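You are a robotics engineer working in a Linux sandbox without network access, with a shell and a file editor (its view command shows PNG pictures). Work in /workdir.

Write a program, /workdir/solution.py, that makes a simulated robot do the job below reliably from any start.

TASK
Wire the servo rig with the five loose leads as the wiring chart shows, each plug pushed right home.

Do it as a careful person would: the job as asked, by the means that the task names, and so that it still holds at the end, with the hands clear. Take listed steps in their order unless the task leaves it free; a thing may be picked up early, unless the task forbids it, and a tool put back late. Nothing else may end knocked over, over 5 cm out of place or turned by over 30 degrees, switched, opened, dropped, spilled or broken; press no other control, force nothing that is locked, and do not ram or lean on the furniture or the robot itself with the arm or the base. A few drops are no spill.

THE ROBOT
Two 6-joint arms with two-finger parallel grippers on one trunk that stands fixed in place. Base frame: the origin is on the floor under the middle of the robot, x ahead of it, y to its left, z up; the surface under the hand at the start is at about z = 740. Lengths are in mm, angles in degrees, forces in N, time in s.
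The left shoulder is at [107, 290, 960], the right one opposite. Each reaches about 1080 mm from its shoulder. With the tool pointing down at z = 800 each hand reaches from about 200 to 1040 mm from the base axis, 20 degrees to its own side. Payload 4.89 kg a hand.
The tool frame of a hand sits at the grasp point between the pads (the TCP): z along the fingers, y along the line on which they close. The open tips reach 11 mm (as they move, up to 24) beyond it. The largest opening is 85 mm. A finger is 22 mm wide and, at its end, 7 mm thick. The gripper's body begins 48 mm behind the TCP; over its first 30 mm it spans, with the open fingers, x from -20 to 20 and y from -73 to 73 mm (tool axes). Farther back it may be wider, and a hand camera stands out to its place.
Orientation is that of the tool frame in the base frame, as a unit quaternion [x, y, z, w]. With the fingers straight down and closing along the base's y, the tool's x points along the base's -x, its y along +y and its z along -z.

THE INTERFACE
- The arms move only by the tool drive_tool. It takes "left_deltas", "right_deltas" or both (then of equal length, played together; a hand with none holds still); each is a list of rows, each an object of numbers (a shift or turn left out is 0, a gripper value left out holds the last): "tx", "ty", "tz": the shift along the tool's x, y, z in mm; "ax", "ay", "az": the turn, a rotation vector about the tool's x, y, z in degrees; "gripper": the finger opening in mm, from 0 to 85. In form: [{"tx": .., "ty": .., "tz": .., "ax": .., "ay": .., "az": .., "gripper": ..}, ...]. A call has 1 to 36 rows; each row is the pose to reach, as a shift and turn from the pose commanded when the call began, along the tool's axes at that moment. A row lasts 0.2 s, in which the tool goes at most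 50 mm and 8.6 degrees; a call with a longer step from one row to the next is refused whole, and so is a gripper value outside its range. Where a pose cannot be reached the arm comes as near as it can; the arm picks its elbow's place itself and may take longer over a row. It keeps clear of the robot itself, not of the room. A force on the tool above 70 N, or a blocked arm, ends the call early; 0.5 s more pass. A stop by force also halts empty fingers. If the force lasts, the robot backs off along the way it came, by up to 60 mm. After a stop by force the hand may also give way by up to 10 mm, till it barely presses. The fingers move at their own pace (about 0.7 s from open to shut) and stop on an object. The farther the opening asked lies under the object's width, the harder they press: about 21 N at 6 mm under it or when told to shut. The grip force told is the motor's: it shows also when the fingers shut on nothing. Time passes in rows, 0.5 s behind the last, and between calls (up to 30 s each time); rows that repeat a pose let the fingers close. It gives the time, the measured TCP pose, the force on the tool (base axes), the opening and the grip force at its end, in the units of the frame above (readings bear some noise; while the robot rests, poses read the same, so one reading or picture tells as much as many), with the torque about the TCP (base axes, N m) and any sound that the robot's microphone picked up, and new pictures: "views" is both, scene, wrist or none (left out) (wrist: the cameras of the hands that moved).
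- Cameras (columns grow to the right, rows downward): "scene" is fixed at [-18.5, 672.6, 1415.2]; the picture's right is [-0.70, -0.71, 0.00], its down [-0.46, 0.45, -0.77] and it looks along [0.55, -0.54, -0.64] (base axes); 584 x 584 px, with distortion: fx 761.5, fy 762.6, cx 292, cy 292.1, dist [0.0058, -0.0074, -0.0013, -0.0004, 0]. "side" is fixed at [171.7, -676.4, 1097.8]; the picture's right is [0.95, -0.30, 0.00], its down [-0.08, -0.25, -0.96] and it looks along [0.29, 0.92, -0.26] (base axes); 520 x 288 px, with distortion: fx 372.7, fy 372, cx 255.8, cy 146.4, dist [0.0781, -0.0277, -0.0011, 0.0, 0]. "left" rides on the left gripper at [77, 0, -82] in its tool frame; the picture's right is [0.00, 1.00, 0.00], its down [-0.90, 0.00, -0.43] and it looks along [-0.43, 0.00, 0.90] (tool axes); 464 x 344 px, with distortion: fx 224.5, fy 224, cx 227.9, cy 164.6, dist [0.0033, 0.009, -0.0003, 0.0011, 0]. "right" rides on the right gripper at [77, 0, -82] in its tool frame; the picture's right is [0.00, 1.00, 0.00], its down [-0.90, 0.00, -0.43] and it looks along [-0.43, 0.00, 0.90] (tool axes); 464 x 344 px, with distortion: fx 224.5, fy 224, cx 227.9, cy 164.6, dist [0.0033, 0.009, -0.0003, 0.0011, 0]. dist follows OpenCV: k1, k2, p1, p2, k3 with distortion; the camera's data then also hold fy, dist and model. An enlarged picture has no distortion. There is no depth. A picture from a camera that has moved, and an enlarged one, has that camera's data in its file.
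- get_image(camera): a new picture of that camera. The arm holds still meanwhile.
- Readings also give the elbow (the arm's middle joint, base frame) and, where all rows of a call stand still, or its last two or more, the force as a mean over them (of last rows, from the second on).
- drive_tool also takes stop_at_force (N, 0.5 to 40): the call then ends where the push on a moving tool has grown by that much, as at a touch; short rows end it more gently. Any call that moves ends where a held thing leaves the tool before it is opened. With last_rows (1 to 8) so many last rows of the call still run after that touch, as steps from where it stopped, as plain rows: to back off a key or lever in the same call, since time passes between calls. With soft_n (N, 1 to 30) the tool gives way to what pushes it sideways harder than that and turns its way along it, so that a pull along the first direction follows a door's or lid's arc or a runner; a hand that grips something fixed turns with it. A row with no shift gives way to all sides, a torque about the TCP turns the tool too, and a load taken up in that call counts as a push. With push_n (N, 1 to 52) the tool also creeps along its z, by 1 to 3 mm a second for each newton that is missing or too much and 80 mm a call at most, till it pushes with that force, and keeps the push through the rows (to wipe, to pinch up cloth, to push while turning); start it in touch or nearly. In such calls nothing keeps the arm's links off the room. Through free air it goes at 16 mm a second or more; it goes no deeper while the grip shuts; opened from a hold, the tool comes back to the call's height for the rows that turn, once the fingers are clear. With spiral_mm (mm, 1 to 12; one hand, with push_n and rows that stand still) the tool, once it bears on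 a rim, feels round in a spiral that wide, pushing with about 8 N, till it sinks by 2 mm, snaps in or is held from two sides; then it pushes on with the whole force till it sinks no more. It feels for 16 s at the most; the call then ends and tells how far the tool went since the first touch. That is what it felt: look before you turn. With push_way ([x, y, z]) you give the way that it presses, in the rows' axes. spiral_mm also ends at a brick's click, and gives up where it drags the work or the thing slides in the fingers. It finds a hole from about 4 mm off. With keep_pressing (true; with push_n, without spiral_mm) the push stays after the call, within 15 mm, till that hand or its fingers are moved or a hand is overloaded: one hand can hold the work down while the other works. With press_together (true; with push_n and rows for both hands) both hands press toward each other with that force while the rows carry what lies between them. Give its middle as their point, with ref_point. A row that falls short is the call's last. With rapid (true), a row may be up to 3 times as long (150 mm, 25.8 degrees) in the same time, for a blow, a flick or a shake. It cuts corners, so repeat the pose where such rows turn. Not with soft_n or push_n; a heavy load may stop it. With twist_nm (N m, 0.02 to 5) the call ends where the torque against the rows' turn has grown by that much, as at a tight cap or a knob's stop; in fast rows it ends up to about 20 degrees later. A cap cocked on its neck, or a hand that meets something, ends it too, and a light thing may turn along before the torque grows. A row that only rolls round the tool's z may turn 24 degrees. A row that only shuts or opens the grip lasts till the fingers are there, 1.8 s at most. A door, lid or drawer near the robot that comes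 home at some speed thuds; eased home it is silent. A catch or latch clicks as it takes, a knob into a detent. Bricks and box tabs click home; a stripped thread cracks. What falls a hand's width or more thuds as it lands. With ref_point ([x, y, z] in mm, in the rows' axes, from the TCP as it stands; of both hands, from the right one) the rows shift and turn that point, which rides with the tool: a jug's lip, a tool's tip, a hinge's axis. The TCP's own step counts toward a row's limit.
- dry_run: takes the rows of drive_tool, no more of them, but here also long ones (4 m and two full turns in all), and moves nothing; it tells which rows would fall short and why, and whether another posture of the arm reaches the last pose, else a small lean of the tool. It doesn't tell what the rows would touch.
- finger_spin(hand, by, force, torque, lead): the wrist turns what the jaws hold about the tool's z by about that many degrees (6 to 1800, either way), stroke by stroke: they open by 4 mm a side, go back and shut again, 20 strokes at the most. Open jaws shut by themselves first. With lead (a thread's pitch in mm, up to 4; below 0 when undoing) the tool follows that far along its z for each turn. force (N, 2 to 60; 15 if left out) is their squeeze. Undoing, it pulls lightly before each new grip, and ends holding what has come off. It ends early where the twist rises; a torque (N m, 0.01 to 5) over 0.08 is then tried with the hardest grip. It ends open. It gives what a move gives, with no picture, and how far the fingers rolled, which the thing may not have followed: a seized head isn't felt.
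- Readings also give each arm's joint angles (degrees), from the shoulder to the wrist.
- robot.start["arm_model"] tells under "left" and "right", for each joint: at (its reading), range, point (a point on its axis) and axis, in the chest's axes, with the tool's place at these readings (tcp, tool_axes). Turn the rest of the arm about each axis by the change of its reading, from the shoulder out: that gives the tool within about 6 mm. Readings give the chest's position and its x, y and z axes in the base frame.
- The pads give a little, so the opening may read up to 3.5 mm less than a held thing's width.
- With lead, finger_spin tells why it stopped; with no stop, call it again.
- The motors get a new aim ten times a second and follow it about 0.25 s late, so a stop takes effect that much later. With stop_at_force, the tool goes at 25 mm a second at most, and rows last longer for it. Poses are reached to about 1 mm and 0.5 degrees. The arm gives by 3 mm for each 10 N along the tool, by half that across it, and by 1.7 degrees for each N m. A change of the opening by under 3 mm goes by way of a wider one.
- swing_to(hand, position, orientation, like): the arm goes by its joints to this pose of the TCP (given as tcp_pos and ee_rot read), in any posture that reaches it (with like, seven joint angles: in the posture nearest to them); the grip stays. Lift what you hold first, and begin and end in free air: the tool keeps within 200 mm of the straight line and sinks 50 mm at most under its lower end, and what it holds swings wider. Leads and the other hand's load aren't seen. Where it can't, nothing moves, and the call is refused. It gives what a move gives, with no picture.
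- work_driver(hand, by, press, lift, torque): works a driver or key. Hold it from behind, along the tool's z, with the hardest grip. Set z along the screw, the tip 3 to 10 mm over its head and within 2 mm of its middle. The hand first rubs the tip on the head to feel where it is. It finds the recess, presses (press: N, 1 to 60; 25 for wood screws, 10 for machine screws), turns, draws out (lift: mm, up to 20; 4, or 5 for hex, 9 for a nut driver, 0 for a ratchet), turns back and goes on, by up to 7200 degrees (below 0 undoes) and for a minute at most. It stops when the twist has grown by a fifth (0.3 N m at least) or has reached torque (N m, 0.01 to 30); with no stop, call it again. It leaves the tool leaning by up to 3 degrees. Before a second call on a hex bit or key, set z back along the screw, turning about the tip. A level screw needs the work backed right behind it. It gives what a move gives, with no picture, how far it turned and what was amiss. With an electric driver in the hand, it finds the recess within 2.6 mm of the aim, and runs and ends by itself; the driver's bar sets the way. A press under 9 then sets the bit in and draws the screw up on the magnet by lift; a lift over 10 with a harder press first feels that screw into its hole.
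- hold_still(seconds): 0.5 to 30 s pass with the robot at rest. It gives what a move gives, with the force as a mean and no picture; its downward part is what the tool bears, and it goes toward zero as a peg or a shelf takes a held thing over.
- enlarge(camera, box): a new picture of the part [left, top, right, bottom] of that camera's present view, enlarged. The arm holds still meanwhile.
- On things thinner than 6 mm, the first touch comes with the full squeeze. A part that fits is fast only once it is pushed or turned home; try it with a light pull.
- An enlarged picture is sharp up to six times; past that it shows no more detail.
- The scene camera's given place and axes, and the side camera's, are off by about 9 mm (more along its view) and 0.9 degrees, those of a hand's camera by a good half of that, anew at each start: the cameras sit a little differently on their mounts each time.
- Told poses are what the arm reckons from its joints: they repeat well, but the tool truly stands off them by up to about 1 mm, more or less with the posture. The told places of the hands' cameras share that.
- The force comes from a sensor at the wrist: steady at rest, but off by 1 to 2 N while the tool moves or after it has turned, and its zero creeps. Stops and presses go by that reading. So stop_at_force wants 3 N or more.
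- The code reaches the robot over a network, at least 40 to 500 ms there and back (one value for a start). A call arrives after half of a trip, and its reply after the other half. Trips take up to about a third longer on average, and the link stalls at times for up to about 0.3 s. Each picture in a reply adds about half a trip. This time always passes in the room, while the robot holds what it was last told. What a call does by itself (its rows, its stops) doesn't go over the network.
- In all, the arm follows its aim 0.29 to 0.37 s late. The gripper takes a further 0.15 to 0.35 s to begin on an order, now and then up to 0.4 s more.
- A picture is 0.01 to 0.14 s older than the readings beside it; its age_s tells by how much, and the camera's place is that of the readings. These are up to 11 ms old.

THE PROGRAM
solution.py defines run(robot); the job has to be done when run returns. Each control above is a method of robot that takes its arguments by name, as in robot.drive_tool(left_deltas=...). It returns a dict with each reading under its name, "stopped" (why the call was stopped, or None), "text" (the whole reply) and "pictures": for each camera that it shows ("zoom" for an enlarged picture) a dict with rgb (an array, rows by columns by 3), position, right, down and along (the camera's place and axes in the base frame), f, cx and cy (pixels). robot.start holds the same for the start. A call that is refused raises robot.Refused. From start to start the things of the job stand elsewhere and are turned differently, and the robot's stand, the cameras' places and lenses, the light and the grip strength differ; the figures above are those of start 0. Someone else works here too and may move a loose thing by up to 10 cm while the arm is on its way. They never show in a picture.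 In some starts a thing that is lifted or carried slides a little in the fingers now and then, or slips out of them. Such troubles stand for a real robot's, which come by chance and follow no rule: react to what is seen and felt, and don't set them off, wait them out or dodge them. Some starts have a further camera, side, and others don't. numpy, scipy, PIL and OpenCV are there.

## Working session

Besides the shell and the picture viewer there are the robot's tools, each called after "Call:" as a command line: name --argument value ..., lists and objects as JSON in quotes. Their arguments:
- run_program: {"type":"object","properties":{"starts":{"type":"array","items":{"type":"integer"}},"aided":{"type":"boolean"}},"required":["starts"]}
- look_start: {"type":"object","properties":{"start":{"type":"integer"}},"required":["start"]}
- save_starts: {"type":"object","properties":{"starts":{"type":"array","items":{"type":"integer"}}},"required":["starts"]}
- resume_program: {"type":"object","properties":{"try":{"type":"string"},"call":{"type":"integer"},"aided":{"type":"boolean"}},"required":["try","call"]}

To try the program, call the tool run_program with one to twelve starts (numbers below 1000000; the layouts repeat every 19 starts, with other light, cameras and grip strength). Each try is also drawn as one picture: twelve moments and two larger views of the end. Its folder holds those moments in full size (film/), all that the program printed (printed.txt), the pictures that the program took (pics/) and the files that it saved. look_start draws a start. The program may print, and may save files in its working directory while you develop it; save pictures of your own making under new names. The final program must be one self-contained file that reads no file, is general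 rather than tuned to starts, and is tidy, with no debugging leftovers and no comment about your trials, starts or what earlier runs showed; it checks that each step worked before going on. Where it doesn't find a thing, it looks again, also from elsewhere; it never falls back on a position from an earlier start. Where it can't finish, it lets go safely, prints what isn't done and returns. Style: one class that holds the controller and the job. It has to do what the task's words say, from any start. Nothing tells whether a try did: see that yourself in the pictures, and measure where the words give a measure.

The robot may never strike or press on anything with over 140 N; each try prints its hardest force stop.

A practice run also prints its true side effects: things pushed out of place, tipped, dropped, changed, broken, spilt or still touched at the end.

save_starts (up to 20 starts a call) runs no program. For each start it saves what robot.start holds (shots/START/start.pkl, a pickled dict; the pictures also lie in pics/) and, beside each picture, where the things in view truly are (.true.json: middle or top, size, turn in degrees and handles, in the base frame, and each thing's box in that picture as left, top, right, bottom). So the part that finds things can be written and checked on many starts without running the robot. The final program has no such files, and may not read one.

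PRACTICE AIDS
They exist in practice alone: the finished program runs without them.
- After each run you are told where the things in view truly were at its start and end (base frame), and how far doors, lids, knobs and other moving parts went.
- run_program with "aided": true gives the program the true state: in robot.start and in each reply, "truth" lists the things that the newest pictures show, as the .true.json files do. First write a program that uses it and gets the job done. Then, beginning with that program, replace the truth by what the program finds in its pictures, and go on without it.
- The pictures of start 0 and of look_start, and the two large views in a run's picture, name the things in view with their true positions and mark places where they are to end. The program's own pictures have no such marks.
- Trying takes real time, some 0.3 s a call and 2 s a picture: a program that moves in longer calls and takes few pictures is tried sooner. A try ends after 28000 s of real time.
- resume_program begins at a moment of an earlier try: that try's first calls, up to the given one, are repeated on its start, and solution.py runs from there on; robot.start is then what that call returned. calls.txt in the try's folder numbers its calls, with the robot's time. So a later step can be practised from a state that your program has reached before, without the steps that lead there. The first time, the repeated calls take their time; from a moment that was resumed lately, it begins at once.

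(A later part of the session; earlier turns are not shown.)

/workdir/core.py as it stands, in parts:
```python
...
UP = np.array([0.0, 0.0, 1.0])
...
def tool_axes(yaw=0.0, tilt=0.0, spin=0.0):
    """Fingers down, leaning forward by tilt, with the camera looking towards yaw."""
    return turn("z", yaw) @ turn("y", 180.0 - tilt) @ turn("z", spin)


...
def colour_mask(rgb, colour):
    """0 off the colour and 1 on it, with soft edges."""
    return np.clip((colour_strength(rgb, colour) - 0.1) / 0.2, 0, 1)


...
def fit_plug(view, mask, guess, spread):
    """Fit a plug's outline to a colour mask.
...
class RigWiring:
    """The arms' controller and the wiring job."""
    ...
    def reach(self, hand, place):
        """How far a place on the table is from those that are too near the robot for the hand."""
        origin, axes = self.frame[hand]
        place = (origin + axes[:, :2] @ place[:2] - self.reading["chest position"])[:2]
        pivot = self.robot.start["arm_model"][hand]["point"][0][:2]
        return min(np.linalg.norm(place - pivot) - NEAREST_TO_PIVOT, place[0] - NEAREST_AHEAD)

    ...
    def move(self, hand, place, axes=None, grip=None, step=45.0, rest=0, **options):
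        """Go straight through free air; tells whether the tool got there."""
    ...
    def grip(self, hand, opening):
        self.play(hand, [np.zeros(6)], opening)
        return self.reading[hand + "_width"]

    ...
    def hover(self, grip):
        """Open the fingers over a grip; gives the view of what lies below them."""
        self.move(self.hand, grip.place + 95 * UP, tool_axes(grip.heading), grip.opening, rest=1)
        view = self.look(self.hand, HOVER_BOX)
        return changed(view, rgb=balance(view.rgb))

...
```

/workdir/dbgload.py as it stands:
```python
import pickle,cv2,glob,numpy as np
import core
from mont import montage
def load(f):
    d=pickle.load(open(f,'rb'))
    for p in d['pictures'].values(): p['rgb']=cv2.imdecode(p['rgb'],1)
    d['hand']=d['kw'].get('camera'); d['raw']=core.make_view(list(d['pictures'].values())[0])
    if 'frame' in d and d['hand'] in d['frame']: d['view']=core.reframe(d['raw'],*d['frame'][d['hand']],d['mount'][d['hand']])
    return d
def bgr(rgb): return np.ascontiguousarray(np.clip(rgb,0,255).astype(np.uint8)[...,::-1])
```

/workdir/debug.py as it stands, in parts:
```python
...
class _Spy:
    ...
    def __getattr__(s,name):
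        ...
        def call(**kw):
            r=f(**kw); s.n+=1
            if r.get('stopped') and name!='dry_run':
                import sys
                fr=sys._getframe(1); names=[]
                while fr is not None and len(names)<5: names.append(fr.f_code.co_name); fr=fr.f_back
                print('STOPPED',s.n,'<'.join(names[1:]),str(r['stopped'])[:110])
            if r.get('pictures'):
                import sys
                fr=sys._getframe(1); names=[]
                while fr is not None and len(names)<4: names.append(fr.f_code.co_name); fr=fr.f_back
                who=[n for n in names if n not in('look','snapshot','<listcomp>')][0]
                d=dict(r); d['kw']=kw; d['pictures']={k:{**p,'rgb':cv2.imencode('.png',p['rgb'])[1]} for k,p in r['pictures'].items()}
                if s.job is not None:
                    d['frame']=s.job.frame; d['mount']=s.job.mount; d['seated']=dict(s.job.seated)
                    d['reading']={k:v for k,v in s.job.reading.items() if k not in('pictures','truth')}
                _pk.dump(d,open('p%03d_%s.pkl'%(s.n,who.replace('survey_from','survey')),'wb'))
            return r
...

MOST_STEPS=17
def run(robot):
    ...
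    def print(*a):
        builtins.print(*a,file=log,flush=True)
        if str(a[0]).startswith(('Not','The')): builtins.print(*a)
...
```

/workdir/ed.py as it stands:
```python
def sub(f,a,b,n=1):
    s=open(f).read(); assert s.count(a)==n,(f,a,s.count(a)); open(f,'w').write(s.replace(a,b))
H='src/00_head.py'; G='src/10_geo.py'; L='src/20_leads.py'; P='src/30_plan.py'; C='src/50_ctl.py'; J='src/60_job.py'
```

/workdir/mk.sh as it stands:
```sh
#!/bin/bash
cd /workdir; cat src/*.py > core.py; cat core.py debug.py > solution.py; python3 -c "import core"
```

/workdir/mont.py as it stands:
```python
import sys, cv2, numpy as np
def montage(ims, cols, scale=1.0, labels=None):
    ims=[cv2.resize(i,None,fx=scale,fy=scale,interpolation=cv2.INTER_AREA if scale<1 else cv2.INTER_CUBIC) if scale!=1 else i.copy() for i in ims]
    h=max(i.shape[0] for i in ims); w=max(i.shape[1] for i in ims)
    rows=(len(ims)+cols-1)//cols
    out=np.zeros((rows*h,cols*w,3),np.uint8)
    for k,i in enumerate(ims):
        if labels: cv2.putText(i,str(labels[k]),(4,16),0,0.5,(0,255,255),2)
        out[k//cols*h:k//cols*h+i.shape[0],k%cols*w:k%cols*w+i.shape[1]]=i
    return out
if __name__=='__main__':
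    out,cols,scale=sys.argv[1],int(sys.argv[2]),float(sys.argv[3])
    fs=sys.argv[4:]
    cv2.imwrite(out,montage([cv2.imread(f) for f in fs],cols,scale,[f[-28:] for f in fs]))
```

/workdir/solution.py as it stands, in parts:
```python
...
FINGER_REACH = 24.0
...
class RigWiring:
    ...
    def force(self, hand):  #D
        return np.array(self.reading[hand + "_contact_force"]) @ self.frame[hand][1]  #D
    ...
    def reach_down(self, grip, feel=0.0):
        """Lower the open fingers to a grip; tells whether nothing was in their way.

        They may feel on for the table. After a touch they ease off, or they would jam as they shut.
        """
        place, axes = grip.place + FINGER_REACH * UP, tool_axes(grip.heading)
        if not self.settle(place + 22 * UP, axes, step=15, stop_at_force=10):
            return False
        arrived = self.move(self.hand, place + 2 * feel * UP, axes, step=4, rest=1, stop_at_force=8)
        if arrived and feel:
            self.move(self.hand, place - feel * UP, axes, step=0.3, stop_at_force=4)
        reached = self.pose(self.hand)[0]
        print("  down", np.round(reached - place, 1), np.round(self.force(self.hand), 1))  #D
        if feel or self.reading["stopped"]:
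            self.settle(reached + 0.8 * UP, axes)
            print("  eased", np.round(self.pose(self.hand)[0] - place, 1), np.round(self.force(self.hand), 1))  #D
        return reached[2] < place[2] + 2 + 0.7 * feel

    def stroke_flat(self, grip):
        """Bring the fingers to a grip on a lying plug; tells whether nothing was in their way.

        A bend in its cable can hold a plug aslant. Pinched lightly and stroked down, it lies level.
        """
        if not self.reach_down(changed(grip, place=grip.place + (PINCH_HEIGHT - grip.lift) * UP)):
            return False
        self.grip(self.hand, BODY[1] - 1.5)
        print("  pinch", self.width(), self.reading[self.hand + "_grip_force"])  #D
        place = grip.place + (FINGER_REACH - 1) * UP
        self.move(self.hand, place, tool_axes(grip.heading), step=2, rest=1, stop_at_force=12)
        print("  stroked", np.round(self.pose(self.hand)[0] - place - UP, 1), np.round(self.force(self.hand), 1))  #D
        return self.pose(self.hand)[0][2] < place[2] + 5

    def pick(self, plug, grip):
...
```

```bash
cd /workdir; cat runs/033_start2473/log.txt; cat > fault2.py <<'E'


_plug_in=RigWiring.plug_in
def _bending(self,lead,grip):
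    if not hasattr(self,'rng'): self.rng=np.random.default_rng(int(abs(self.robot.start['left_tcp_pos'][0])*10)); self.bent=set()
    plug=lead.ends[0]
    if len(self.bent)<4 and plug.goal not in self.bent and plug.pose[0]<-85 and grip.room>15 and not plug.socket and lead.reach(plug.pose)>50:
        self.bent.add(plug.goal); self.tries[plug.goal]-=1
        hand=self.hand; up=self.rng.random()<0.65; a=self.rng.uniform(28,45)
        view=self.hover(grip)
        pose,cover=fit_plug(view,colour_mask(view.rgb,plug.colour),plug.pose,(3,3,0,8,0))
        lean=tool_axes(pose[3],-a); level=tool_axes(pose[3])
        first,second=(lean,level) if up else (level,lean)
        spot=np.r_[pose[:2],0]
        tcp=lambda axes,z:spot+z*UP-16*axes[:,2]
        self.move(hand,tcp(first,60),first,rest=1); self.move(hand,tcp(first,15 if up else 11.5),first,step=6,stop_at_force=6)
        w=self.grip(hand,0)
        self.move(hand,tcp(first,45),first,step=10); self.move(hand,tcp(second,45),second)
        self.move(hand,tcp(second,12),second,step=4,stop_at_force=6)
        self.grip(hand,26); self.move(hand,tcp(second,70),second,step=10); self.move(hand,tcp(level,110),level)
        print('BEND',plug.goal,'up' if up else 'down',round(a),w)
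        return
    return _plug_in(self,lead,grip)
RigWiring.plug_in=_bending
MOST_STEPS=28
E
python3 - <<'E'
from core import *
print(tool_axes(0,-35)[:,2], tool_axes(0,35)[:,2])
s=open('debug.py').read()
if 'TILT' not in s:
    s=s.replace("                _pk.dump(","""                if 'truth' in r and who in('hover','seen_in_hand'):
                    t=s.job.reading[kw['camera']+'_tcp_pos']
                    ps=sorted([p for p in r['truth'] if p['name'].endswith('plug')],key=lambda p:abs(p['centre'][0]-t[0])+abs(p['centre'][1]-t[1]))
                    if ps and abs(ps[0]['tilt']-90)>2: print('  TILT',who,ps[0]['tilt'])
                _pk.dump(""")
s=s.replace('MOST_STEPS=17','MOST_STEPS=24')
open('debug.py','w').write(s)
E
./mk.sh; cat fault2.py >> solution.py; python3 -c "import solution"; cat lg.py
```

```text
  ranked [(0.0, 'WRIST IN')]
732 WRIST IN  [ -98. -368.  -49.] grip 3 3.0 28 room 31.9 snag 0.0 
  hover [0.2 0.1 0.  0.4 0. ] 1.0
  down [-0.1 -0.1 -0.2] [-0.3 -0.5  0.4]
  pinch 16.0 5.9
  stroked [ 0.1 -0.5  1.3] [-0.9 -0.3  6. ]
  width 16.0
  slide 0.2 [-0.1 -1.6  0.9]
  push -3.0 [-5.1  0.1 -0.3] [-7.8 -1.8  2.4] 
  push 6.5 [ 0.6 -0.1 -0.2] [-20.7  -2.9   5.5] heard: snap
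  check WRIST IN 0.7
seated 10 set()
[-0.57357644  0.         -0.81915204] [ 0.57357644  0.         -0.81915204]
"""one line per run: steps and oddities"""
import sys,re,glob
def short(g): return g.replace('CONTROLLER ','C').replace('SHOULDER ','S').replace('ELBOW ','E').replace('WRIST ','W').replace('BATTERY POWER','BAT').strip()
for d in sys.argv[1:]:
    out=[]
    for l in open(d+'/log.txt'):
        m=re.match(r'(\d+) ([A-Z ]+?) (>?) ?\[.*room (\S+) snag (\S+) ?(NOT FREE)?',l)
        if m:
            out.append(short(m[2])+m[3]+('(r%s)'%m[4] if float(m[4])<4 else '')+('(s%s)'%m[5] if float(m[5])>0 else '')+('!NF' if m[6] else '')); continue
        t=l.split()
        if t[0]=='slide' and not -1.0<float(t[1])<1.5: out.append('[slide %s]'%t[1])
        elif t[0]=='width' and not 15.5<float(t[1])<16.5: out.append('[w %s]'%t[1])
        elif t[0]=='check' and float(t[-1])>1.3: out.append('[chk %s %s]'%(short(' '.join(t[1:-1])),t[-1]))
        elif t[0] in('DROP','STOPPED','high','spiral','pull','roll','not','survey:','Not','The'): out.append('['+' '.join(t[:1 if t[0] in('pull','spiral') else 5])+']')
        elif t[0]=='hover':
            v=[float(x) for x in re.findall(r'-?\d+\.?\d*',l)]
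            if max(map(abs,v[:2]))>4 or v[-1]<0.9: out.append('[hover %s %s %s]'%(v[0],v[1],v[-1]))
        elif t[0]=='down':
            v=[float(x) for x in re.findall(r'-?\d+\.?\d*',l)]
            if v[2]>1.5: out.append('[down %s]'%v[2])
        elif t[0]=='push' and float(t[1])>0 and 'snap' not in l: out.append('[nosnap]')
    print(d.split('/')[-1],' '.join(out))
```

```bash
cd /workdir; python3 - <<'E'
from ed import *
sub(J,'''        place = grip.place + (FINGER_REACH - 1) * UP
        self.move(self.hand, place, tool_axes(grip.heading), step=2, rest=1, stop_at_force=12)
        print("  stroked", np.round(self.pose(self.hand)[0] - place - UP, 1), np.round(self.force(self.hand), 1))  #D
        return self.pose(self.hand)[0][2] < place[2] + 5
''','''        place, axes = grip.place + FINGER_REACH * UP, tool_axes(grip.heading)
        self.move(self.hand, place - 2 * UP, axes, step=2, rest=1, stop_at_force=12)
        print("  stroked", np.round(self.pose(self.hand)[0] - place, 1), np.round(self.force(self.hand), 1))  #D
        return self.pose(self.hand)[0][2] < place[2] + 3
''')
sub('lg.py',"('DROP',","('DROP','BEND','TILT',")
sub('lg.py',"        elif t[0]=='push'","""        elif t[0]=='stroked':
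            v=[float(x) for x in re.findall(r'-?\\d+\\.?\\d*',l)]
            if abs(v[2])>1.2: out.append('[stroked %s %s]'%(v[2],v[5]))
        elif t[0]=='push'""")
E
./mk.sh; cat fault2.py >> solution.py; python3 -c "import solution"
```

```text
(no output)
```

Call:
run_program --starts '[2473,12,14,17,5,8]' --aided true

```text
start 2473: the program ran to its end; ended at 845 s after 479 calls; force stops 1, the hardest at 70 N; side effects: none; picture: runs/034_start2473/film.png
truly, at the start (base frame, mm): yellow lead middle [354.0, 120.0, 743.0]; yellow plug middle [468.0, 160.0, 747.0], turned -98.0 degrees; yellow plug middle [453.0, 51.0, 747.0], turned -98.0 degrees; red lead middle [433.0, 308.0, 743.0]; red plug middle [533.0, 307.0, 747.0], turned -110.0 degrees; red plug middle [509.0, 242.0, 747.0], turned -110.0 degrees; blue lead middle [413.0, -70.0, 743.0]; blue plug middle [481.0, 3.0, 747.0], turned -63.0 degrees; blue plug middle [512.0, -60.0, 747.0], turned -63.0 degrees; blue lead middle [295.0, -141.0, 743.0]; blue plug middle [384.0, -97.0, 747.0], turned -85.0 degrees; blue plug middle [391.0, -167.0, 747.0], turned -85.0 degrees; blue lead middle [361.0, -263.0, 743.0]; blue plug middle [461.0, -259.0, 747.0], turned -108.0 degrees; blue plug middle [439.0, -326.0, 747.0], turned -108.0 degrees; rig stop button middle [598.0, 335.0, 813.0], slid to -0.0 (shut 0.0, open 5.0)
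truly, at the end (base frame, mm): yellow lead middle [449.0, 232.0, 753.0]; yellow plug middle [547.0, 335.0, 770.0], turned -90.0 degrees; yellow plug middle [547.0, 130.0, 769.0], turned -90.0 degrees; red lead middle [461.0, 167.0, 756.0]; red plug middle [547.0, 235.0, 770.0], turned -90.0 degrees; red plug middle [547.0, 85.0, 770.0], turned -90.0 degrees; blue lead middle [456.0, -13.0, 755.0]; blue plug middle [546.0, 40.0, 770.0], turned -90.0 degrees; blue plug middle [546.0, -66.0, 770.0], turned -90.0 degrees; blue lead middle [455.0, -145.0, 756.0]; blue plug middle [546.0, -104.0, 770.0], turned -90.0 degrees; blue plug middle [546.0, -186.0, 770.0], turned -90.0 degrees; blue lead middle [455.0, -265.0, 756.0]; blue plug middle [546.0, -224.0, 770.0], turned -90.0 degrees; blue plug middle [546.0, -306.0, 770.0], turned -90.0 degrees; rig stop button middle [598.0, 335.0, 813.0], slid to -0.0 (shut 0.0, open 5.0)
truly, parts that move: rig stop button slides from 0 (shut) to 5 (open) mm: -0 at the start, -0 to -0 on the way, -0 at the end
The rig is wired as the chart shows.

start 12: the program ran to its end; ended at 769 s after 420 calls; force stops 0; side effects: none; picture: runs/034_start12/film.png
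truly, at the start (base frame, mm): yellow lead middle [299.0, 125.0, 744.0]; yellow plug middle [418.0, 149.0, 747.0], turned -106.0 degrees; yellow plug middle [389.0, 43.0, 747.0], turned -106.0 degrees; red lead middle [351.0, 197.0, 743.0]; red plug middle [414.0, 274.0, 747.0], turned -60.0 degrees; red plug middle [449.0, 213.0, 747.0], turned -60.0 degrees; blue lead middle [289.0, -45.0, 743.0]; blue plug middle [378.0, -1.0, 747.0], turned -85.0 degrees; blue plug middle [385.0, -71.0, 747.0], turned -85.0 degrees; blue lead middle [286.0, -221.0, 744.0]; blue plug middle [376.0, -179.0, 747.0], turned -86.0 degrees; blue plug middle [382.0, -249.0, 747.0], turned -86.0 degrees; blue lead middle [327.0, -255.0, 743.0]; blue plug middle [418.0, -216.0, 747.0], turned -87.0 degrees; blue plug middle [422.0, -285.0, 747.0], turned -87.0 degrees; pliers middle [789.0, -377.0, 748.0], turned -12.0 degrees
truly, at the end (base frame, mm): yellow lead middle [399.0, 182.0, 756.0]; yellow plug middle [497.0, 285.0, 770.0], turned -90.0 degrees; yellow plug middle [497.0, 80.0, 770.0], turned -90.0 degrees; red lead middle [408.0, 109.0, 769.0]; red plug middle [497.0, 185.0, 770.0], turned -90.0 degrees; red plug middle [497.0, 35.0, 770.0], turned -90.0 degrees; blue lead middle [405.0, -62.0, 759.0]; blue plug middle [496.0, -10.0, 770.0], turned -90.0 degrees; blue plug middle [496.0, -116.0, 770.0], turned -90.0 degrees; blue lead middle [405.0, -195.0, 756.0]; blue plug middle [496.0, -154.0, 770.0], turned -90.0 degrees; blue plug middle [496.0, -236.0, 770.0], turned -90.0 degrees; blue lead middle [404.0, -315.0, 761.0]; blue plug middle [496.0, -274.0, 770.0], turned -90.0 degrees; blue plug middle [496.0, -356.0, 770.0], turned -90.0 degrees; rig stop button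 middle [548.0, 285.0, 813.0], slid to -0.0 (shut 0.0, open 5.0)
truly, parts that move: rig stop button slides from 0 (shut) to 5 (open) mm: -0 at the start, -0 to -0 on the way, -0 at the end
The rig is wired as the chart shows.

start 14: the program ran to its end; ended at 792 s after 389 calls; force stops 0; side effects: none; picture: runs/034_start14/film.png
truly, at the start (base frame, mm): yellow lead middle [466.0, 113.0, 743.0]; yellow plug middle [556.0, 194.0, 747.0], turned -75.0 degrees; yellow plug middle [584.0, 88.0, 747.0], turned -75.0 degrees; red lead middle [422.0, 293.0, 743.0]; red plug middle [519.0, 316.0, 747.0], turned -98.0 degrees; red plug middle [510.0, 246.0, 747.0], turned -98.0 degrees; blue lead middle [382.0, -55.0, 743.0]; blue plug middle [479.0, -32.0, 747.0], turned -97.0 degrees; blue plug middle [470.0, -102.0, 747.0], turned -97.0 degrees; blue lead middle [461.0, -228.0, 743.0]; blue plug middle [551.0, -193.0, 747.0], turned -85.0 degrees; blue plug middle [557.0, -263.0, 747.0], turned -85.0 degrees; blue lead middle [327.0, -332.0, 743.0]; blue plug middle [400.0, -264.0, 747.0], turned -68.0 degrees; blue plug middle [426.0, -328.0, 747.0], turned -68.0 degrees; rig stop button middle [648.0, 285.0, 813.0], slid to -0.0 (shut 0.0, open 5.0)
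truly, at the end (base frame, mm): yellow lead middle [499.0, 181.0, 754.0]; yellow plug middle [597.0, 285.0, 770.0], turned -90.0 degrees; yellow plug middle [597.0, 80.0, 770.0], turned -90.0 degrees; red lead middle [509.0, 111.0, 758.0]; red plug middle [597.0, 185.0, 770.0], turned -90.0 degrees; red plug middle [597.0, 35.0, 770.0], turned -90.0 degrees; blue lead middle [506.0, -62.0, 756.0]; blue plug middle [596.0, -10.0, 770.0], turned -90.0 degrees; blue plug middle [596.0, -116.0, 770.0], turned -90.0 degrees; blue lead middle [505.0, -188.0, 756.0]; blue plug middle [596.0, -154.0, 770.0], turned -90.0 degrees; blue plug middle [596.0, -236.0, 770.0], turned -90.0 degrees; blue lead middle [505.0, -315.0, 756.0]; blue plug middle [596.0, -274.0, 770.0], turned -90.0 degrees; blue plug middle [596.0, -356.0, 770.0], turned -90.0 degrees; rig stop button middle [648.0, 285.0, 813.0], slid to -0.0 (shut 0.0, open 5.0)
truly, parts that move: rig stop button slides from 0 (shut) to 5 (open) mm: -0 at the start, -0 to -0 on the way, -0 at the end
The rig is wired as the chart shows.

start 17: the program ran to its end; ended at 1801 s after 748 calls; force stops 1, the hardest at 70 N; side effects: none; picture: runs/034_start17/film.png
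truly, at the start (base frame, mm): yellow lead middle [355.0, 161.0, 743.0]; yellow plug middle [470.0, 197.0, 747.0], turned -99.0 degrees; yellow plug middle [452.0, 89.0, 747.0], turned -99.0 degrees; red lead middle [371.0, 272.0, 743.0]; red plug middle [438.0, 346.0, 747.0], turned -62.0 degrees; red plug middle [470.0, 284.0, 747.0], turned -62.0 degrees; blue lead middle [345.0, -57.0, 743.0]; blue plug middle [395.0, 29.0, 747.0], turned -51.0 degrees; blue plug middle [439.0, -26.0, 747.0], turned -51.0 degrees; blue lead middle [295.0, -212.0, 743.0]; blue plug middle [363.0, -139.0, 747.0], turned -64.0 degrees; blue plug middle [394.0, -202.0, 747.0], turned -64.0 degrees; blue lead middle [295.0, -299.0, 743.0]; blue plug middle [387.0, -263.0, 747.0], turned -89.0 degrees; blue plug middle [388.0, -333.0, 747.0], turned -89.0 degrees; rig stop button middle [548.0, 335.0, 813.0], slid to -0.0 (shut 0.0, open 5.0)
truly, at the end (base frame, mm): yellow lead middle [324.0, 310.0, 749.0]; yellow plug middle [497.0, 334.0, 770.0], turned -88.0 degrees; yellow plug middle [292.0, 185.0, 747.0], turned -153.0 degrees; red lead middle [338.0, 54.0, 748.0]; red plug middle [353.0, 113.0, 747.0], turned 179.0 degrees; red plug middle [364.0, 158.0, 748.0], turned -172.0 degrees; blue lead middle [406.0, -12.0, 755.0]; blue plug middle [496.0, 40.0, 770.0], turned -90.0 degrees; blue plug middle [496.0, -66.0, 770.0], turned -90.0 degrees; blue lead middle [365.0, -69.0, 753.0]; blue plug middle [496.0, -104.0, 770.0], turned -90.0 degrees; blue plug middle [318.0, -153.0, 748.0], turned -148.0 degrees; blue lead middle [404.0, -265.0, 759.0]; blue plug middle [496.0, -224.0, 770.0], turned -90.0 degrees; blue plug middle [496.0, -306.0, 770.0], turned -90.0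 degrees; rig stop button middle [548.0, 335.0, 813.0], slid to -0.0 (shut 0.0, open 5.0)
truly, parts that move: rig stop button slides from 0 (shut) to 5 (open) mm: -0 at the start, -0 to -0 on the way, -0 at the end
Not done: no plug is home in CONTROLLER STOP, BATTERY POWER, CONTROLLER POWER, ELBOW IN.

start 5: the program ran to its end; ended at 1038 s after 492 calls; force stops 0; side effects: none; picture: runs/034_start5/film.png
truly, at the start (base frame, mm): yellow lead middle [312.0, 143.0, 743.0]; yellow plug middle [427.0, 179.0, 747.0], turned -100.0 degrees; yellow plug middle [408.0, 70.0, 747.0], turned -100.0 degrees; red lead middle [363.0, 248.0, 743.0]; red plug middle [444.0, 307.0, 747.0], turned -74.0 degrees; red plug middle [463.0, 239.0, 747.0], turned -74.0 degrees; blue lead middle [390.0, 12.0, 743.0]; blue plug middle [487.0, 34.0, 747.0], turned -98.0 degrees; blue plug middle [477.0, -36.0, 747.0], turned -98.0 degrees; blue lead middle [379.0, -147.0, 743.0]; blue plug middle [478.0, -139.0, 747.0], turned -106.0 degrees; blue plug middle [459.0, -206.0, 747.0], turned -106.0 degrees; blue lead middle [299.0, -186.0, 744.0]; blue plug middle [394.0, -153.0, 747.0], turned -92.0 degrees; blue plug middle [389.0, -224.0, 747.0], turned -91.0 degrees; rig stop button middle [548.0, 335.0, 813.0], slid to -0.0 (shut 0.0, open 5.0)
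truly, at the end (base frame, mm): yellow lead middle [399.0, 232.0, 754.0]; yellow plug middle [497.0, 335.0, 770.0], turned -90.0 degrees; yellow plug middle [497.0, 130.0, 770.0], turned -90.0 degrees; red lead middle [409.0, 161.0, 758.0]; red plug middle [497.0, 235.0, 770.0], turned -90.0 degrees; red plug middle [497.0, 85.0, 770.0], turned -90.0 degrees; blue lead middle [304.0, -11.0, 743.0]; blue plug middle [335.0, 87.0, 747.0], turned -41.0 degrees; blue plug middle [414.0, 6.0, 747.0], turned -70.0 degrees; blue lead middle [379.0, -98.0, 750.0]; blue plug middle [496.0, -104.0, 770.0], turned -90.0 degrees; blue plug middle [410.0, -184.0, 748.0], turned -123.0 degrees; blue lead middle [403.0, -266.0, 776.0]; blue plug middle [496.0, -224.0, 770.0], turned -90.0 degrees; blue plug middle [496.0, -306.0, 770.0], turned -90.0 degrees; rig stop button middle [548.0, 335.0, 813.0], slid to -0.0 (shut 0.0, open 5.0)
truly, parts that move: rig stop button slides from 0 (shut) to 5 (open) mm: -0 at the start, -0 to -0 on the way, -0 at the end
Not done: no plug is home in CONTROLLER BUS, SHOULDER IN, ELBOW IN.

start 8: the program ran to its end; ended at 878 s after 448 calls; force stops 0; side effects: none; picture: runs/034_start8/film.png
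truly, at the start (base frame, mm): yellow lead middle [427.0, 145.0, 743.0]; yellow plug middle [524.0, 146.0, 747.0], turned -99.0 degrees; yellow plug middle [506.0, 38.0, 747.0], turned -99.0 degrees; red lead middle [428.0, 392.0, 743.0]; red plug middle [524.0, 365.0, 747.0], turned -126.0 degrees; red plug middle [483.0, 309.0, 747.0], turned -126.0 degrees; blue lead middle [331.0, 36.0, 743.0]; blue plug middle [402.0, 106.0, 747.0], turned -66.0 degrees; blue plug middle [430.0, 42.0, 747.0], turned -66.0 degrees; blue lead middle [426.0, -43.0, 743.0]; blue plug middle [522.0, -16.0, 747.0], turned -95.0 degrees; blue plug middle [516.0, -86.0, 747.0], turned -95.0 degrees; blue lead middle [408.0, -243.0, 743.0]; blue plug middle [488.0, -184.0, 747.0], turned -74.0 degrees; blue plug middle [507.0, -251.0, 747.0], turned -74.0 degrees; rig stop button middle [598.0, 385.0, 813.0], slid to -0.0 (shut 0.0, open 5.0)
truly, at the end (base frame, mm): yellow lead middle [457.0, 304.0, 760.0]; yellow plug middle [547.0, 385.0, 770.0], turned -90.0 degrees; yellow plug middle [547.0, 180.0, 770.0], turned -90.0 degrees; red lead middle [458.0, 211.0, 767.0]; red plug middle [547.0, 285.0, 770.0], turned -90.0 degrees; red plug middle [547.0, 135.0, 770.0], turned -90.0 degrees; blue lead middle [456.0, 37.0, 756.0]; blue plug middle [546.0, 90.0, 770.0], turned -90.0 degrees; blue plug middle [546.0, -16.0, 770.0], turned -90.0 degrees; blue lead middle [454.0, -92.0, 759.0]; blue plug middle [546.0, -54.0, 770.0], turned -90.0 degrees; blue plug middle [546.0, -136.0, 770.0], turned -90.0 degrees; blue lead middle [455.0, -215.0, 756.0]; blue plug middle [546.0, -174.0, 770.0], turned -90.0 degrees; blue plug middle [546.0, -256.0, 770.0], turned -90.0 degrees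; rig stop button middle [598.0, 385.0, 813.0], slid to -0.0 (shut 0.0, open 5.0)
truly, parts that move: rig stop button slides from 0 (shut) to 5 (open) mm: -0 at the start, -0 to -0 on the way, -0 at the end
The rig is wired as the chart shows.
```

```bash
cd /workdir; python3 lg.py runs/034_start*; grep -H "STOPPED" runs/034_start*/log.txt | grep -v "as much as was asked" | cut -c1-220
```

```text
034_start12 STOP> EIN> CBUS SIN [STOPPED 110 move<_bending<take_step<wire stopped in] [BEND SHOULDER IN up 36] SIN [TILT hover 101] [high] CSTOP [STOPPED 149 move<_bending<take_step<wire stopped in] [BEND CONTROLLER STOP up 30] CSTOP [TILT hover 96] CPOWER BAT [STOPPED 212 move<_bending<take_step<wire stopped in] [BEND BATTERY POWER up 45] BAT [TILT hover 108] STOP SOUT [stroked -1.3 4.5] WIN [STOPPED 295 move<_bending<take_step<wire stopped in] [STOPPED 299 move<_bending<take_step<wire stopped in] [BEND WRIST IN up 41] WIN [TILT hover 107] EOUT> [high] EIN EOUT [The rig is wired as]
034_start14 STOP> CBUS [STOPPED 63 move<_bending<take_step<wire stopped in] [BEND CONTROLLER BUS down 29] CBUS [STOPPED 75 move<stroke_flat<pick<plug_in stopped in] [stroked 8.2 2.0] CBUS SIN [STOPPED 112 move<_bending<take_step<wire stopped in] [BEND SHOULDER IN down 39] SIN SOUT EIN WIN [STOPPED 199 move<_bending<take_step<wire stopped in] [BEND WRIST IN down 36] EOUT [STOPPED 213 move<_bending<take_step<wire stopped in] [BEND ELBOW OUT down 43] WIN EOUT CSTOP CPOWER BAT [slide -1.0] STOP [The rig is wired as]
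034_start17 [survey: blue margin 22 [14,] STOP> CSTOP CPOWER [TILT seen_in_hand 106] [STOPPED 97 insert<plug_in<_bending<take_step stopped in] [spiral] [nosnap] [STOPPED 105 move<lay_down<plug_in<_bending stopped in] [chk CPOWER inf] [survey: red margin 999 [3786]] [survey: red margin 999 [3753]] [survey: red margin 999 [3730]] [survey: red margin 999 [1386]] STOP> [STOPPED 127 grip<stroke_flat<pick<lay_aside stopped in] [stroked -2.2 1.6] [w 16.7] [STOPPED 130 move<carry<lay_down<lay_aside stopped in] [survey: red margin 999 [3573]] [survey: red margin 999 [3583]] [survey: red margin 999 [3587]] [survey: red margin 999 [3611]] CBUS [survey: red margin 999 [3529]] [survey: red margin 999 [3631]] [survey: blue margin 90 [20,] [survey: red margin 999 [3573]] [survey: red margin 999 [1232]] SIN [STOPPED 187 move<stroke_flat<pick<plug_in stopped in] [stroked 10.0 5.2] [survey: red margin 999 [3579]] [survey: red margin 999 [3605]] [survey: blue margin 126 [21,] [survey: red margin 999 [3529]] [survey: red margin 999 [5371]] SIN [survey: red margin 999 [3573]] [survey: red margin 999 [3615]] [survey: blue margin 8 [23,] [survey: red margin 999 [3517]] [survey: red margin 999 [2289]] EIN [STOPPED 243 move<_bending<take_step<wire stopped in] [BEND ELBOW IN up 44] [survey: red margin 999 [3587]] [survey: red margin 999 [3610]] [survey: blue margin 237 [23,] [survey: red margin 999 [3558]] [survey: red margin 999 [5416]] SOUT [STOPPED 266 move<_bending<take_step<wire stopped in] [BEND SHOULDER OUT down 35] [survey: red margin 999 [3569]] [survey: red margin 999 [5380]] [survey: blue margin 153 [23,] [survey: red margin 999 [3554]] [survey: red margin 999 [5109]] EIN [TILT hover 107] [TILT seen_in_hand 93] [TILT seen_in_hand 93] [survey: red margin 999 [3574]] [survey: red margin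 999 [5475]] [survey: red margin 999 [3556]] [survey: red margin 999 [5395]] SOUT [high] [survey: red margin 999 [3599]] [survey: red margin 999 [3635]] [survey: red margin 999 [3545]] [survey: red margin 999 [5455]] EOUT [STOPPED 356 move<_bending<take_step<wire stopped in] [BEND ELBOW OUT up 30] [survey: red margin 999 [3583]] [survey: red margin 999 [3709]] [survey: red margin 999 [3522]] [survey: red margin 999 [5455]] EOUT [TILT hover 95] [STOPPED 378 move<stroke_flat<pick<plug_in stopped in] [stroked 9.8 3.2] [survey: red margin 999 [3638]] [survey: red margin 999 [3609]] [survey: red margin 999 [3533]] [survey: red margin 999 [5200]] EOUT [TILT hover 95] [STOPPED 399 move<stroke_flat<pick<plug_in stopped in] [stroked 9.6 3.1] [survey: red margin 999 [3565]] [survey: red margin 999 [3571]] [survey: red margin 999 [3546]] [survey: red margin 999 [5445]] BAT(r-11.4)!NF [pull] [STOPPED 420 move<reach_down<draw_out<take_step stopped in] [w 4.6] [survey: red margin 999 [3510]] [survey: red margin 999 [2329]] [survey: red margin 999 [3319]] [survey: red margin 999 [3684]] STOP [STOPPED 448 move<_bending<take_step<wire stopped in] [BEND STOP up 39 16.0] [survey: red margin 999 [3330]] [survey: red margin 999 [2160]] [survey: red margin 999 [3026]] [survey: red margin 999 [3328]] STOP [TILT hover 103] [high] [survey: red margin 999 [389]] [survey: red margin 999 [172]] [survey: red margin 999 [230]] [survey: red margin 999 [284]] EOUT!NF [pull] [TILT hover 95] [STOPPED 503 move<reach_down<draw_out<take_step stopped in] [w 3.0] [survey: red margin 999 [393]] [survey: red margin 999 [362]] [survey: red margin 999 [209]] [survey: red margin 999 [219]] WIN [STOPPED 529 move<stroke_flat<pick<plug_in stopped in] [stroked 9.9 1.2] [survey: red margin 999 [254]] [survey: red margin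 999 [292]] [survey: red margin 999 [213]] [survey: red margin 999 [226]] WIN [survey: red margin 999 [293]] [survey: red margin 999 [229]] [survey: red margin 999 [242]] [survey: red margin 999 [224]] CPOWER(r-9.0)(s1.5)!NF [pull] [survey: red margin 999 [393]] [survey: red margin 999 [153]] [survey: red margin 999 [217]] [survey: red margin 999 [372]] EOUT(r2.3)(s1.5) [STOPPED 601 move<stroke_flat<pick<plug_in stopped in] [stroked 9.7 13.6] [survey: red margin 999 [265]] [survey: red margin 999 [254]] [survey: red margin 999 [229]] [survey: red margin 999 [260]] CPOWER(r-7.7)(s1.5)!NF [pull] [STOPPED 622 move<reach_down<draw_out<take_step stopped in] [w 3.0] [survey: red margin 999 [2132]] [survey: red margin 999 [2286]] [survey: red margin 999 [1953]] [survey: red margin 999 [63]] BAT>(r-12.5)!NF [pull] [TILT hover 81] [STOPPED 647 move<reach_down<draw_out<take_step stopped in] [w 2.3] [survey: red margin 999 [1140]] EIN> [high] [chk EIN inf] [survey: red margin 999 [1175]] [survey: blue margin 24 [31,] [survey: red margin 999 [1144]] [survey: blue margin 22 [28,] [survey: red margin 999 [1391]] [survey: red margin 999 [1026]] EOUT [survey: red margin 999 [1179]] CSTOP> [high] [chk CSTOP inf] EIN [STOPPED 745 move<stroke_flat<pick<plug_in stopped in] [stroked 9.0 3.8] [Not done: no plug is]
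034_start2473 CPOWER> BAT [STOPPED 63 move<_bending<take_step<wire stopped in] [BEND BATTERY POWER up 37] BAT [TILT hover 102] [TILT seen_in_hand 93] [STOPPED 89 move<let_go<plug_in<_bending stopped in] STOP [STOPPED 102 move<_bending<take_step<wire stopped in] [BEND STOP down 44 16.0] STOP [TILT hover 86] CPOWER> [chk BAT inf] CSTOP [high] EIN [STOPPED 186 move<_bending<take_step<wire stopped in] [BEND ELBOW IN down 29] EOUT [STOPPED 200 move<_bending<take_step<wire stopped in] [BEND ELBOW OUT down 40] EIN [STOPPED 212 move<stroke_flat<pick<plug_in stopped in] [stroked 10.5 2.2] EIN SOUT EOUT WIN SIN [survey: blue margin 23 [26,] CBUS [stroked 1.3 5.6] CPOWER CSTOP> [high] [chk CSTOP inf] BAT [TILT hover 93] CSTOP [stroked -1.9 1.5] [TILT seen_in_hand 94] [The rig is wired as]
034_start5 EOUT> STOP CSTOP [high] SIN> [STOPPED 114 move<stroke_flat<pick<lay_aside stopped in] [stroked 8.9 2.4] SIN> [STOPPED 126 move<stroke_flat<pick<lay_aside stopped in] [stroked 8.7 1.7] CBUS> [STOPPED 137 move<stroke_flat<pick<lay_aside stopped in] [stroked 8.5 1.6] CBUS> [stroked -1.4 3.5] SOUT [STOPPED 167 move<stroke_flat<pick<plug_in stopped in] [stroked 8.8 1.8] SOUT EIN [STOPPED 202 move<stroke_flat<pick<plug_in stopped in] [stroked 9.2 1.9] EIN [STOPPED 213 move<stroke_flat<pick<plug_in stopped in] [stroked 9.0 2.3] WIN [STOPPED 226 move<_bending<take_step<wire stopped in] [BEND WRIST IN up 33] WIN [TILT hover 100] EIN!NF [pull] [STOPPED 261 move<reach_down<draw_out<take_step stopped in] [w 3.2] EOUT [STOPPED 280 move<_bending<take_step<wire stopped in] [BEND ELBOW OUT up 44] EOUT [TILT hover 106] [hover -1.0 4.6 1.0] EIN [STOPPED 316 move<stroke_flat<pick<plug_in stopped in] [stroked 8.8 2.4] CPOWER(s1.5) BAT SIN!NF [pull] [w 3.2] CBUS [STOPPED 393 move<stroke_flat<pick<plug_in stopped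 in] [stroked 8.4 1.0] CBUS [STOPPED 405 move<stroke_flat<pick<plug_in stopped in] [stroked 8.8 2.0] EIN [STOPPED 417 move<stroke_flat<pick<plug_in stopped in] [stroked 7.9 0.2] SIN [STOPPED 430 move<_bending<take_step<wire stopped in] [BEND SHOULDER IN down 39] SIN [STOPPED 442 move<stroke_flat<pick<plug_in stopped in] [stroked 9.1 1.8] CBUS!NF [pull] [w 3.2] EIN!NF [pull] [w 3.2] EIN [STOPPED 488 move<_bending<take_step<wire stopped in] [BEND ELBOW IN up 32] [Not done: no plug is]
034_start8 CPOWER> BAT> EIN> WIN EOUT SOUT EIN [STOPPED 172 move<_bending<take_step<wire stopped in] [BEND ELBOW IN up 34] EIN [TILT hover 93] [STOPPED 183 grip<stroke_flat<pick<plug_in stopped in] [STOPPED 184 move<stroke_flat<pick<plug_in stopped in] [stroked 9.9 2.4] EIN [TILT hover 93] STOP CSTOP> [high] CPOWER [STOPPED 265 move<_bending<take_step<wire stopped in] [BEND CONTROLLER POWER up 45] CPOWER [TILT hover 107] CSTOP [STOPPED 304 move<_bending<take_step<wire stopped in] [BEND CONTROLLER STOP up 43] CSTOP [high] BAT(s1.5) [STOPPED 343 move<_bending<take_step<wire stopped in] [BEND BATTERY POWER up 30] BAT(s1.5) [TILT hover 93] SIN CBUS [The rig is wired as]
runs/034_start17/log.txt:STOPPED 97 insert<plug_in<_bending<take_step stopped in row 3 (left hand): it sank and bears again, or is held from two sides; the commanded pose is now th
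runs/034_start17/log.txt:STOPPED 127 grip<stroke_flat<pick<lay_aside stopped in row 1 (left hand): the force on the tool passed its limit at 70 N (the readings are from after the 
runs/034_start17/log.txt:STOPPED 130 move<carry<lay_down<lay_aside stopped in row 1 (left hand): the held thing left the tool; the commanded pose is now the measured one
runs/034_start2473/log.txt:STOPPED 89 move<let_go<plug_in<_bending stopped in row 3 (left hand): the force on the tool passed its limit at 70 N (the readings are from after the 
runs/034_start8/log.txt:STOPPED 183 grip<stroke_flat<pick<plug_in stopped in row 1 (right hand): the held thing left the tool; the commanded pose is now the measured one
```

```bash
cd /workdir; grep -h -B3 -A1 "STOPPED.*stroke_flat" runs/034_start5/log.txt runs/034_start14/log.txt runs/034_start8/log.txt | grep -v "^--" | cut -c1-130 | awk '/STOPPED/{print "  STOP"; next}{print}' | paste -sd' ' | sed 's/  hover/\nhover/g' | cut -c1-230; echo; sed -n 1,60p runs/034_start17/log.txt | cut -c1-170 | sed -n 22,60p; echo; sed -n 8,30p runs/034_start2473/log.txt | cut -c1-200
```

```text
hover [ 0.1  0.5  0.  -0.8  0. ] 1.0   down [0.6 0.2 0.2] [-0.4  0.3 -0.4]   pinch 14.4 0.2   STOP   stroked [0.6 0.2 8.9] [ 0.1 -0.1  2.4] 
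hover [-0.4 -0.1  0.   0.4  0. ] 1.0   down [0.  0.2 0.1] [0.2 0.1 0.2]   pinch 14.4 0.1   STOP   stroked [0.  0.2 8.7] [ 0.  -0.2  1.7] 
hover [-0.8 -0.7  0.  -0.   0. ] 1.0   down [-0.   0.1  0.4] [0.3 0.1 0. ]   pinch 14.8 0.3   STOP   stroked [0.4 0.5 8.5] [ 0.4 -0.4  1.6] 
hover [-0.6 -0.   0.  -0.7  0. ] 1.0   down [0.  0.5 0.2] [-0.2 -0.2  0.5]   pinch 14.4 0.5   STOP   stroked [0.2 0.4 8.8] [-0.3 -0.2  1.8] 
hover [-0.5  0.   0.  -0.8  0. ] 1.0   down [ 0.2 -0.1  0. ] [ 0.2  0.2 -0.1]   pinch 14.0 0.1   STOP   stroked [ 0.4 -0.   9.2] [ 0.2 -0.4  1.9] 
hover [-0.3 -0.1  0.  -0.9  0. ] 1.0   down [-0.1  0.3 -0.3] [-0.1 -0.1 -0.3]   pinch 14.0 0.2   STOP   stroked [0.6 0.6 9. ] [ 0.  -0.4  2.3] 
hover [-0.4  0.   0.  -0.4  0. ] 1.0   down [-0.1  0.3 -0.1] [-0.1  0.1 -0.2]   pinch 14.4 0.7   STOP   stroked [0.3 0.4 8.8] [-0.4 -0.1  2.4] 
hover [-0.3 -0.3  0.   0.1  0. ] 1.0   down [ 0.  -0.4 -0.2] [-0.2 -0.1 -0.8]   pinch 14.4 0.4   STOP   stroked [ 0.1 -0.   8.4] [0.1 0.4 1. ] 
hover [-0.6 -0.8  0.   0.1  0. ] 1.0   down [0.1 0.3 0.2] [0.1 0.  0.2]   pinch 14.4 0.1   STOP   stroked [0.  0.6 8.8] [-0.1 -0.3  2. ] 
hover [-0.4 -0.1  0.  -0.5  0. ] 1.0   down [ 0.3 -0.   0.1] [0.2 0.3 0.3]   pinch 14.8 0.8   STOP   stroked [0.2 0.2 7.9] [ 0.3 -0.2  0.2] 
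hover [-0.9 -0.3  0.  -0.2  0. ] 1.0   down [-0.1 -0.4 -0.3] [ 0.2 -0.3 -0.1]   pinch 14.4 0.4   STOP   stroked [ 0.1 -0.1  9.1] [-0.2 -0.   1.8] 
hover [-0.   0.3  0.   0.   0. ] 1.0   down [ 0.  -0.1  0.2] [-0.3 -0.5 -0.6]   pinch 14.7 0.5   STOP   stroked [ 0.1 -0.1  8.2] [ 0.5 -1.1  2. ]   TILT hover 93 
hover [ 0.3  0.2  0.  -0.4  0. ] 1.0   down [0.7 0.4 0.7] [ 0.1 -0.1 -0.2]   STOP   pinch 16.4 1.7   STOP   stroked [-0.1  0.5  9.9] [ 0.  -0.4  2.4]

161 CONTROLLER POWER  [-38. 283.  27.] grip 3 3.0 28 room 6.2 snag 0.0 
  hover [-1.2  0.8  0.   0.   0. ] 1.0
  down [0.3 0.3 0.5] [-0.5  0.4  0.1]
  pinch 16.0 3.4
  stroked [0.7 0.1 0.1] [-0.4 -1.   4.2]
  width 16.0
  TILT seen_in_hand 106
  slide -0.4 [-0.2 -0.  -1.2]
  push -5.0 [-9.6 -0.1 -1.3] [-11.5  -0.4  -1.1] 
STOPPED 97 insert<plug_in<_bending<take_step stopped in row 3 (left hand): it sank and bears again, or is held from two sides; the commanded pose is now th
  spiral [-4.7 -1.8 -3.6] 
  push 6.5 [-3.3 -1.3 -3. ] [-28.6   4.2   6.1] 
  lay down at [-95. 269.   7. -23.   0.]
STOPPED 105 move<lay_down<plug_in<_bending stopped in row 3 (left hand): the force on the tool changed by as much as was asked; the commanded pose now li
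  check CONTROLLER POWER inf
survey: red margin 999 [3786]
survey: red margin 999 [3753]
survey: red margin 999 [3730]
survey: red margin 999 [1386]
  ranked [(15.8, 'STOP>'), (16.5, 'BATTERY POWER>'), (17.2, 'CONTROLLER BUS')]
265 STOP > [-190.  195.   60.] grip 3 5.5 28 room 15.4 snag 0.0 
  hover [-1.5  0.7  0.   1.1  0. ] 0.99
  down [-0.3  0.1 -0.5] [ 0.  -0.2  0.2]
STOPPED 127 grip<stroke_flat<pick<lay_aside stopped in row 1 (left hand): the force on the tool passed its limit at 70 N (the readings are from after the 
  pinch 16.3 5.3
  stroked [-0.1  0.1 -2.2] [ 1.  -0.2  1.6]
  width 16.7
  lay down at [-70. 218.   7.  26.   0.]
STOPPED 130 move<carry<lay_down<lay_aside stopped in row 1 (left hand): the held thing left the tool; the commanded pose is now the measured one
survey: red margin 999 [3573]
survey: red margin 999 [3583]
survey: red margin 999 [3587]
survey: red margin 999 [3611]
  ranked [(18.1, 'CONTROLLER BUS'), (18.8, 'SHOULDER IN'), (18.8, 'BATTERY POWER')]
336 CONTROLLER BUS  [-112.   28.   38.] grip 3 3.0 28 room 9.9 snag 0.0 
  hover [-2.1  0.8  0.   0.3  0. ] 1.0
  down [-0.5 -0.2 -0.7] [-0.1 -0.3  0. ]
  pinch 16.0 4.5
  stroked [-0.6 -0.4 -0.6] [-0.4 -0.9  5.3]

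  lay down at [-195.  221.    7.  -26.    0.]
  ranked [(10.0, 'BATTERY POWER'), (10.2, 'ELBOW OUT'), (10.6, 'WRIST IN')]
91 BATTERY POWER  [-87. 306. -20.] grip 3 3.0 28 room 29.6 snag 0.0 
STOPPED 63 move<_bending<take_step<wire stopped in row 8 (left hand): the force on the tool changed by as much as was asked; the commanded pose now li
BEND BATTERY POWER up 37 16.0
  ranked [(10.0, 'BATTERY POWER'), (10.1, 'ELBOW OUT'), (10.5, 'WRIST IN')]
127 BATTERY POWER  [-79. 304. -16.] grip 3 3.0 28 room 29.3 snag 0.0 
  TILT hover 102
  hover [ 0.1 -2.4  0.  -8.4  0. ] 1.0
  down [ 0.2  0.1 -0.5] [-0.1 -0.2  0.2]
  pinch 16.0 6.6
  stroked [0.6 0.1 0.3] [ 0.3 -0.8  5.5]
  width 16.0
  TILT seen_in_hand 93
  slide 0.6 [ 0.8 -0.3 -1.5]
  push -5.0 [-5.8  0.1 -0.6] [-2.8 -1.6 -2.9] 
  push 6.5 [ 0.7  0.  -0.1] [-16.5  -1.6   0.5] heard: snap
STOPPED 89 move<let_go<plug_in<_bending stopped in row 3 (left hand): the force on the tool passed its limit at 70 N (the readings are from after the 
  check BATTERY POWER 0.7
  ranked [(9.7, 'STOP'), (10.4, 'ELBOW IN>'), (10.5, 'ELBOW OUT')]
175 STOP  [-92. 161.  -7.] grip 3 3.0 28 room 30.5 snag 0.0 
STOPPED 102 move<_bending<take_step<wire stopped in row 9 (left hand): the force on the tool changed by as much as was asked; the commanded pose now li
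BEND STOP down 44 16.0
```

```bash
cd /workdir; ls runs/034_start17/*.pkl | sed 's/.*\/p//; s/.pkl//' | sort -n | sed -n 17,60p | tr '\n' ' '; echo; ls runs/034_start2473/*.pkl | sed 's/.*\/p//; s/.pkl//' | sort -n | sed -n 17,50p | tr '\n' ' '; cat sv2.py; python3 - <<'E'
from dbgload import *
num=lambda f:int(f.split('/p')[-1].split('_')[0])
fs=[f for f in sorted(glob.glob('runs/034_start17/p*.pkl'),key=num) if 78<=num(f)<=135 and not 113<num(f)<122]
ims=[];lab=[]
for f in fs:
    d=load(f)
    print(f[-22:],[(p['name'][0],p['centre'],p['tilt'],p['yaw']) for p in d.get('truth',[]) if p['name'] in('red plug','yellow plug')])
    ims.append(bgr(d['raw'].rgb*1.1)); lab.append(f.split('/')[-1])
cv2.imwrite('v/a.png',montage(ims,4,0.75,lab))
E
```

```text
036_survey 037_survey 039_hover 054_survey 055_survey 057_hover 064_seen_in_hand 070_seen_in_hand 077_check_socket 079_survey 080_survey 082_hover 089_seen_in_hand 095_seen_in_hand 109_check_socket 111_survey 112_survey 114_survey 115_survey 117_survey 118_survey 120_survey 121_survey 123_hover 136_survey 137_survey 139_survey 140_survey 142_survey 143_survey 145_survey 146_survey 149_hover 156_seen_in_hand 161_seen_in_hand 168_check_socket 170_survey 171_survey 173_survey 174_survey 176_survey 177_survey 179_survey 180_survey 
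036_survey 037_survey 039_hover 054_survey 055_survey 057_hover 068_survey 069_survey 071_hover 078_seen_in_hand 084_seen_in_hand 091_check_socket 093_survey 094_survey 096_hover 107_survey 108_survey 110_hover 117_seen_in_hand 123_seen_in_hand 130_check_socket 132_survey 133_survey 135_hover 149_survey 150_survey 152_check_socket 154_hover 161_seen_in_hand 167_seen_in_hand 174_check_socket 176_survey 177_survey 180_hover """montage of surveys from several runs: sv2.py scale run:list ..."""
from t11 import *
scale=float(sys.argv[1]); ims=[];lab=[]
for arg in sys.argv[2:]:
    d,r=arg.split(':'); pr=pairs(d)
    for k in eval(r):
        if k>=len(pr): break
        ds=[load(f) for f in pr[k]]
        top=top_view([x['view'] for x in ds],np.arange(-330,30.),np.arange(-440,460.),4.0)
        ims.append(bgr(top.rgb)[::-1,::-1]); lab.append(f"{d[4:]} {k} t{ds[0]['reading']['clock']:.0f}")
cv2.imwrite('v/a.png',montage(ims,int(1650//(900*scale)),scale,lab))
tart17/p079_survey.pkl [('y', [319.0, 195.0, 747.0], 90, -33.0), ('y', [497.0, 130.0, 770.0], 90, -90.0), ('r', [438.0, 346.0, 747.0], 90, -62.0), ('r', [470.0, 284.0, 747.0], 90, -62.0)]
tart17/p080_survey.pkl [('y', [319.0, 195.0, 747.0], 90, -33.0), ('y', [497.0, 130.0, 770.0], 90, -90.0), ('r', [438.0, 346.0, 747.0], 90, -62.0), ('r', [470.0, 284.0, 747.0], 90, -62.0)]
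start17/p082_hover.pkl [('y', [319.0, 195.0, 747.0], 90, -33.0), ('y', [497.0, 130.0, 770.0], 90, -90.0), ('r', [438.0, 346.0, 747.0], 90, -62.0), ('r', [470.0, 284.0, 747.0], 90, -62.0)]
/p089_seen_in_hand.pkl [('y', [319.0, 195.0, 747.0], 90, -33.0), ('y', [497.0, 130.0, 770.0], 90, -90.0), ('r', [438.0, 346.0, 747.0], 90, -62.0), ('r', [470.0, 285.0, 747.0], 90, -63.0)]
/p095_seen_in_hand.pkl [('y', [319.0, 195.0, 747.0], 90, -33.0), ('y', [497.0, 130.0, 770.0], 90, -90.0), ('r', [431.0, 296.0, 747.0], 90, -31.0), ('r', [473.0, 86.0, 769.0], 106, -90.0)]
/p109_check_socket.pkl [('y', [319.0, 196.0, 747.0], 90, -30.0), ('y', [497.0, 130.0, 770.0], 90, -90.0), ('r', [417.0, 293.0, 749.0], 93, -134.0), ('r', [419.0, 273.0, 748.0], 88, 26.0)]
tart17/p111_survey.pkl [('y', [319.0, 196.0, 747.0], 90, -30.0), ('y', [497.0, 130.0, 770.0], 90, -90.0), ('r', [417.0, 293.0, 749.0], 93, -134.0), ('r', [419.0, 273.0, 748.0], 88, 26.0)]
tart17/p112_survey.pkl [('y', [319.0, 196.0, 747.0], 90, -30.0), ('y', [497.0, 130.0, 770.0], 90, -90.0), ('r', [417.0, 293.0, 749.0], 93, -134.0), ('r', [419.0, 273.0, 748.0], 88, 26.0)]
start17/p123_hover.pkl [('y', [319.0, 196.0, 747.0], 90, -30.0), ('y', [497.0, 130.0, 770.0], 90, -90.0), ('r', [417.0, 293.0, 749.0], 93, -134.0), ('r', [419.0, 273.0, 748.0], 88, 26.0)]
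```

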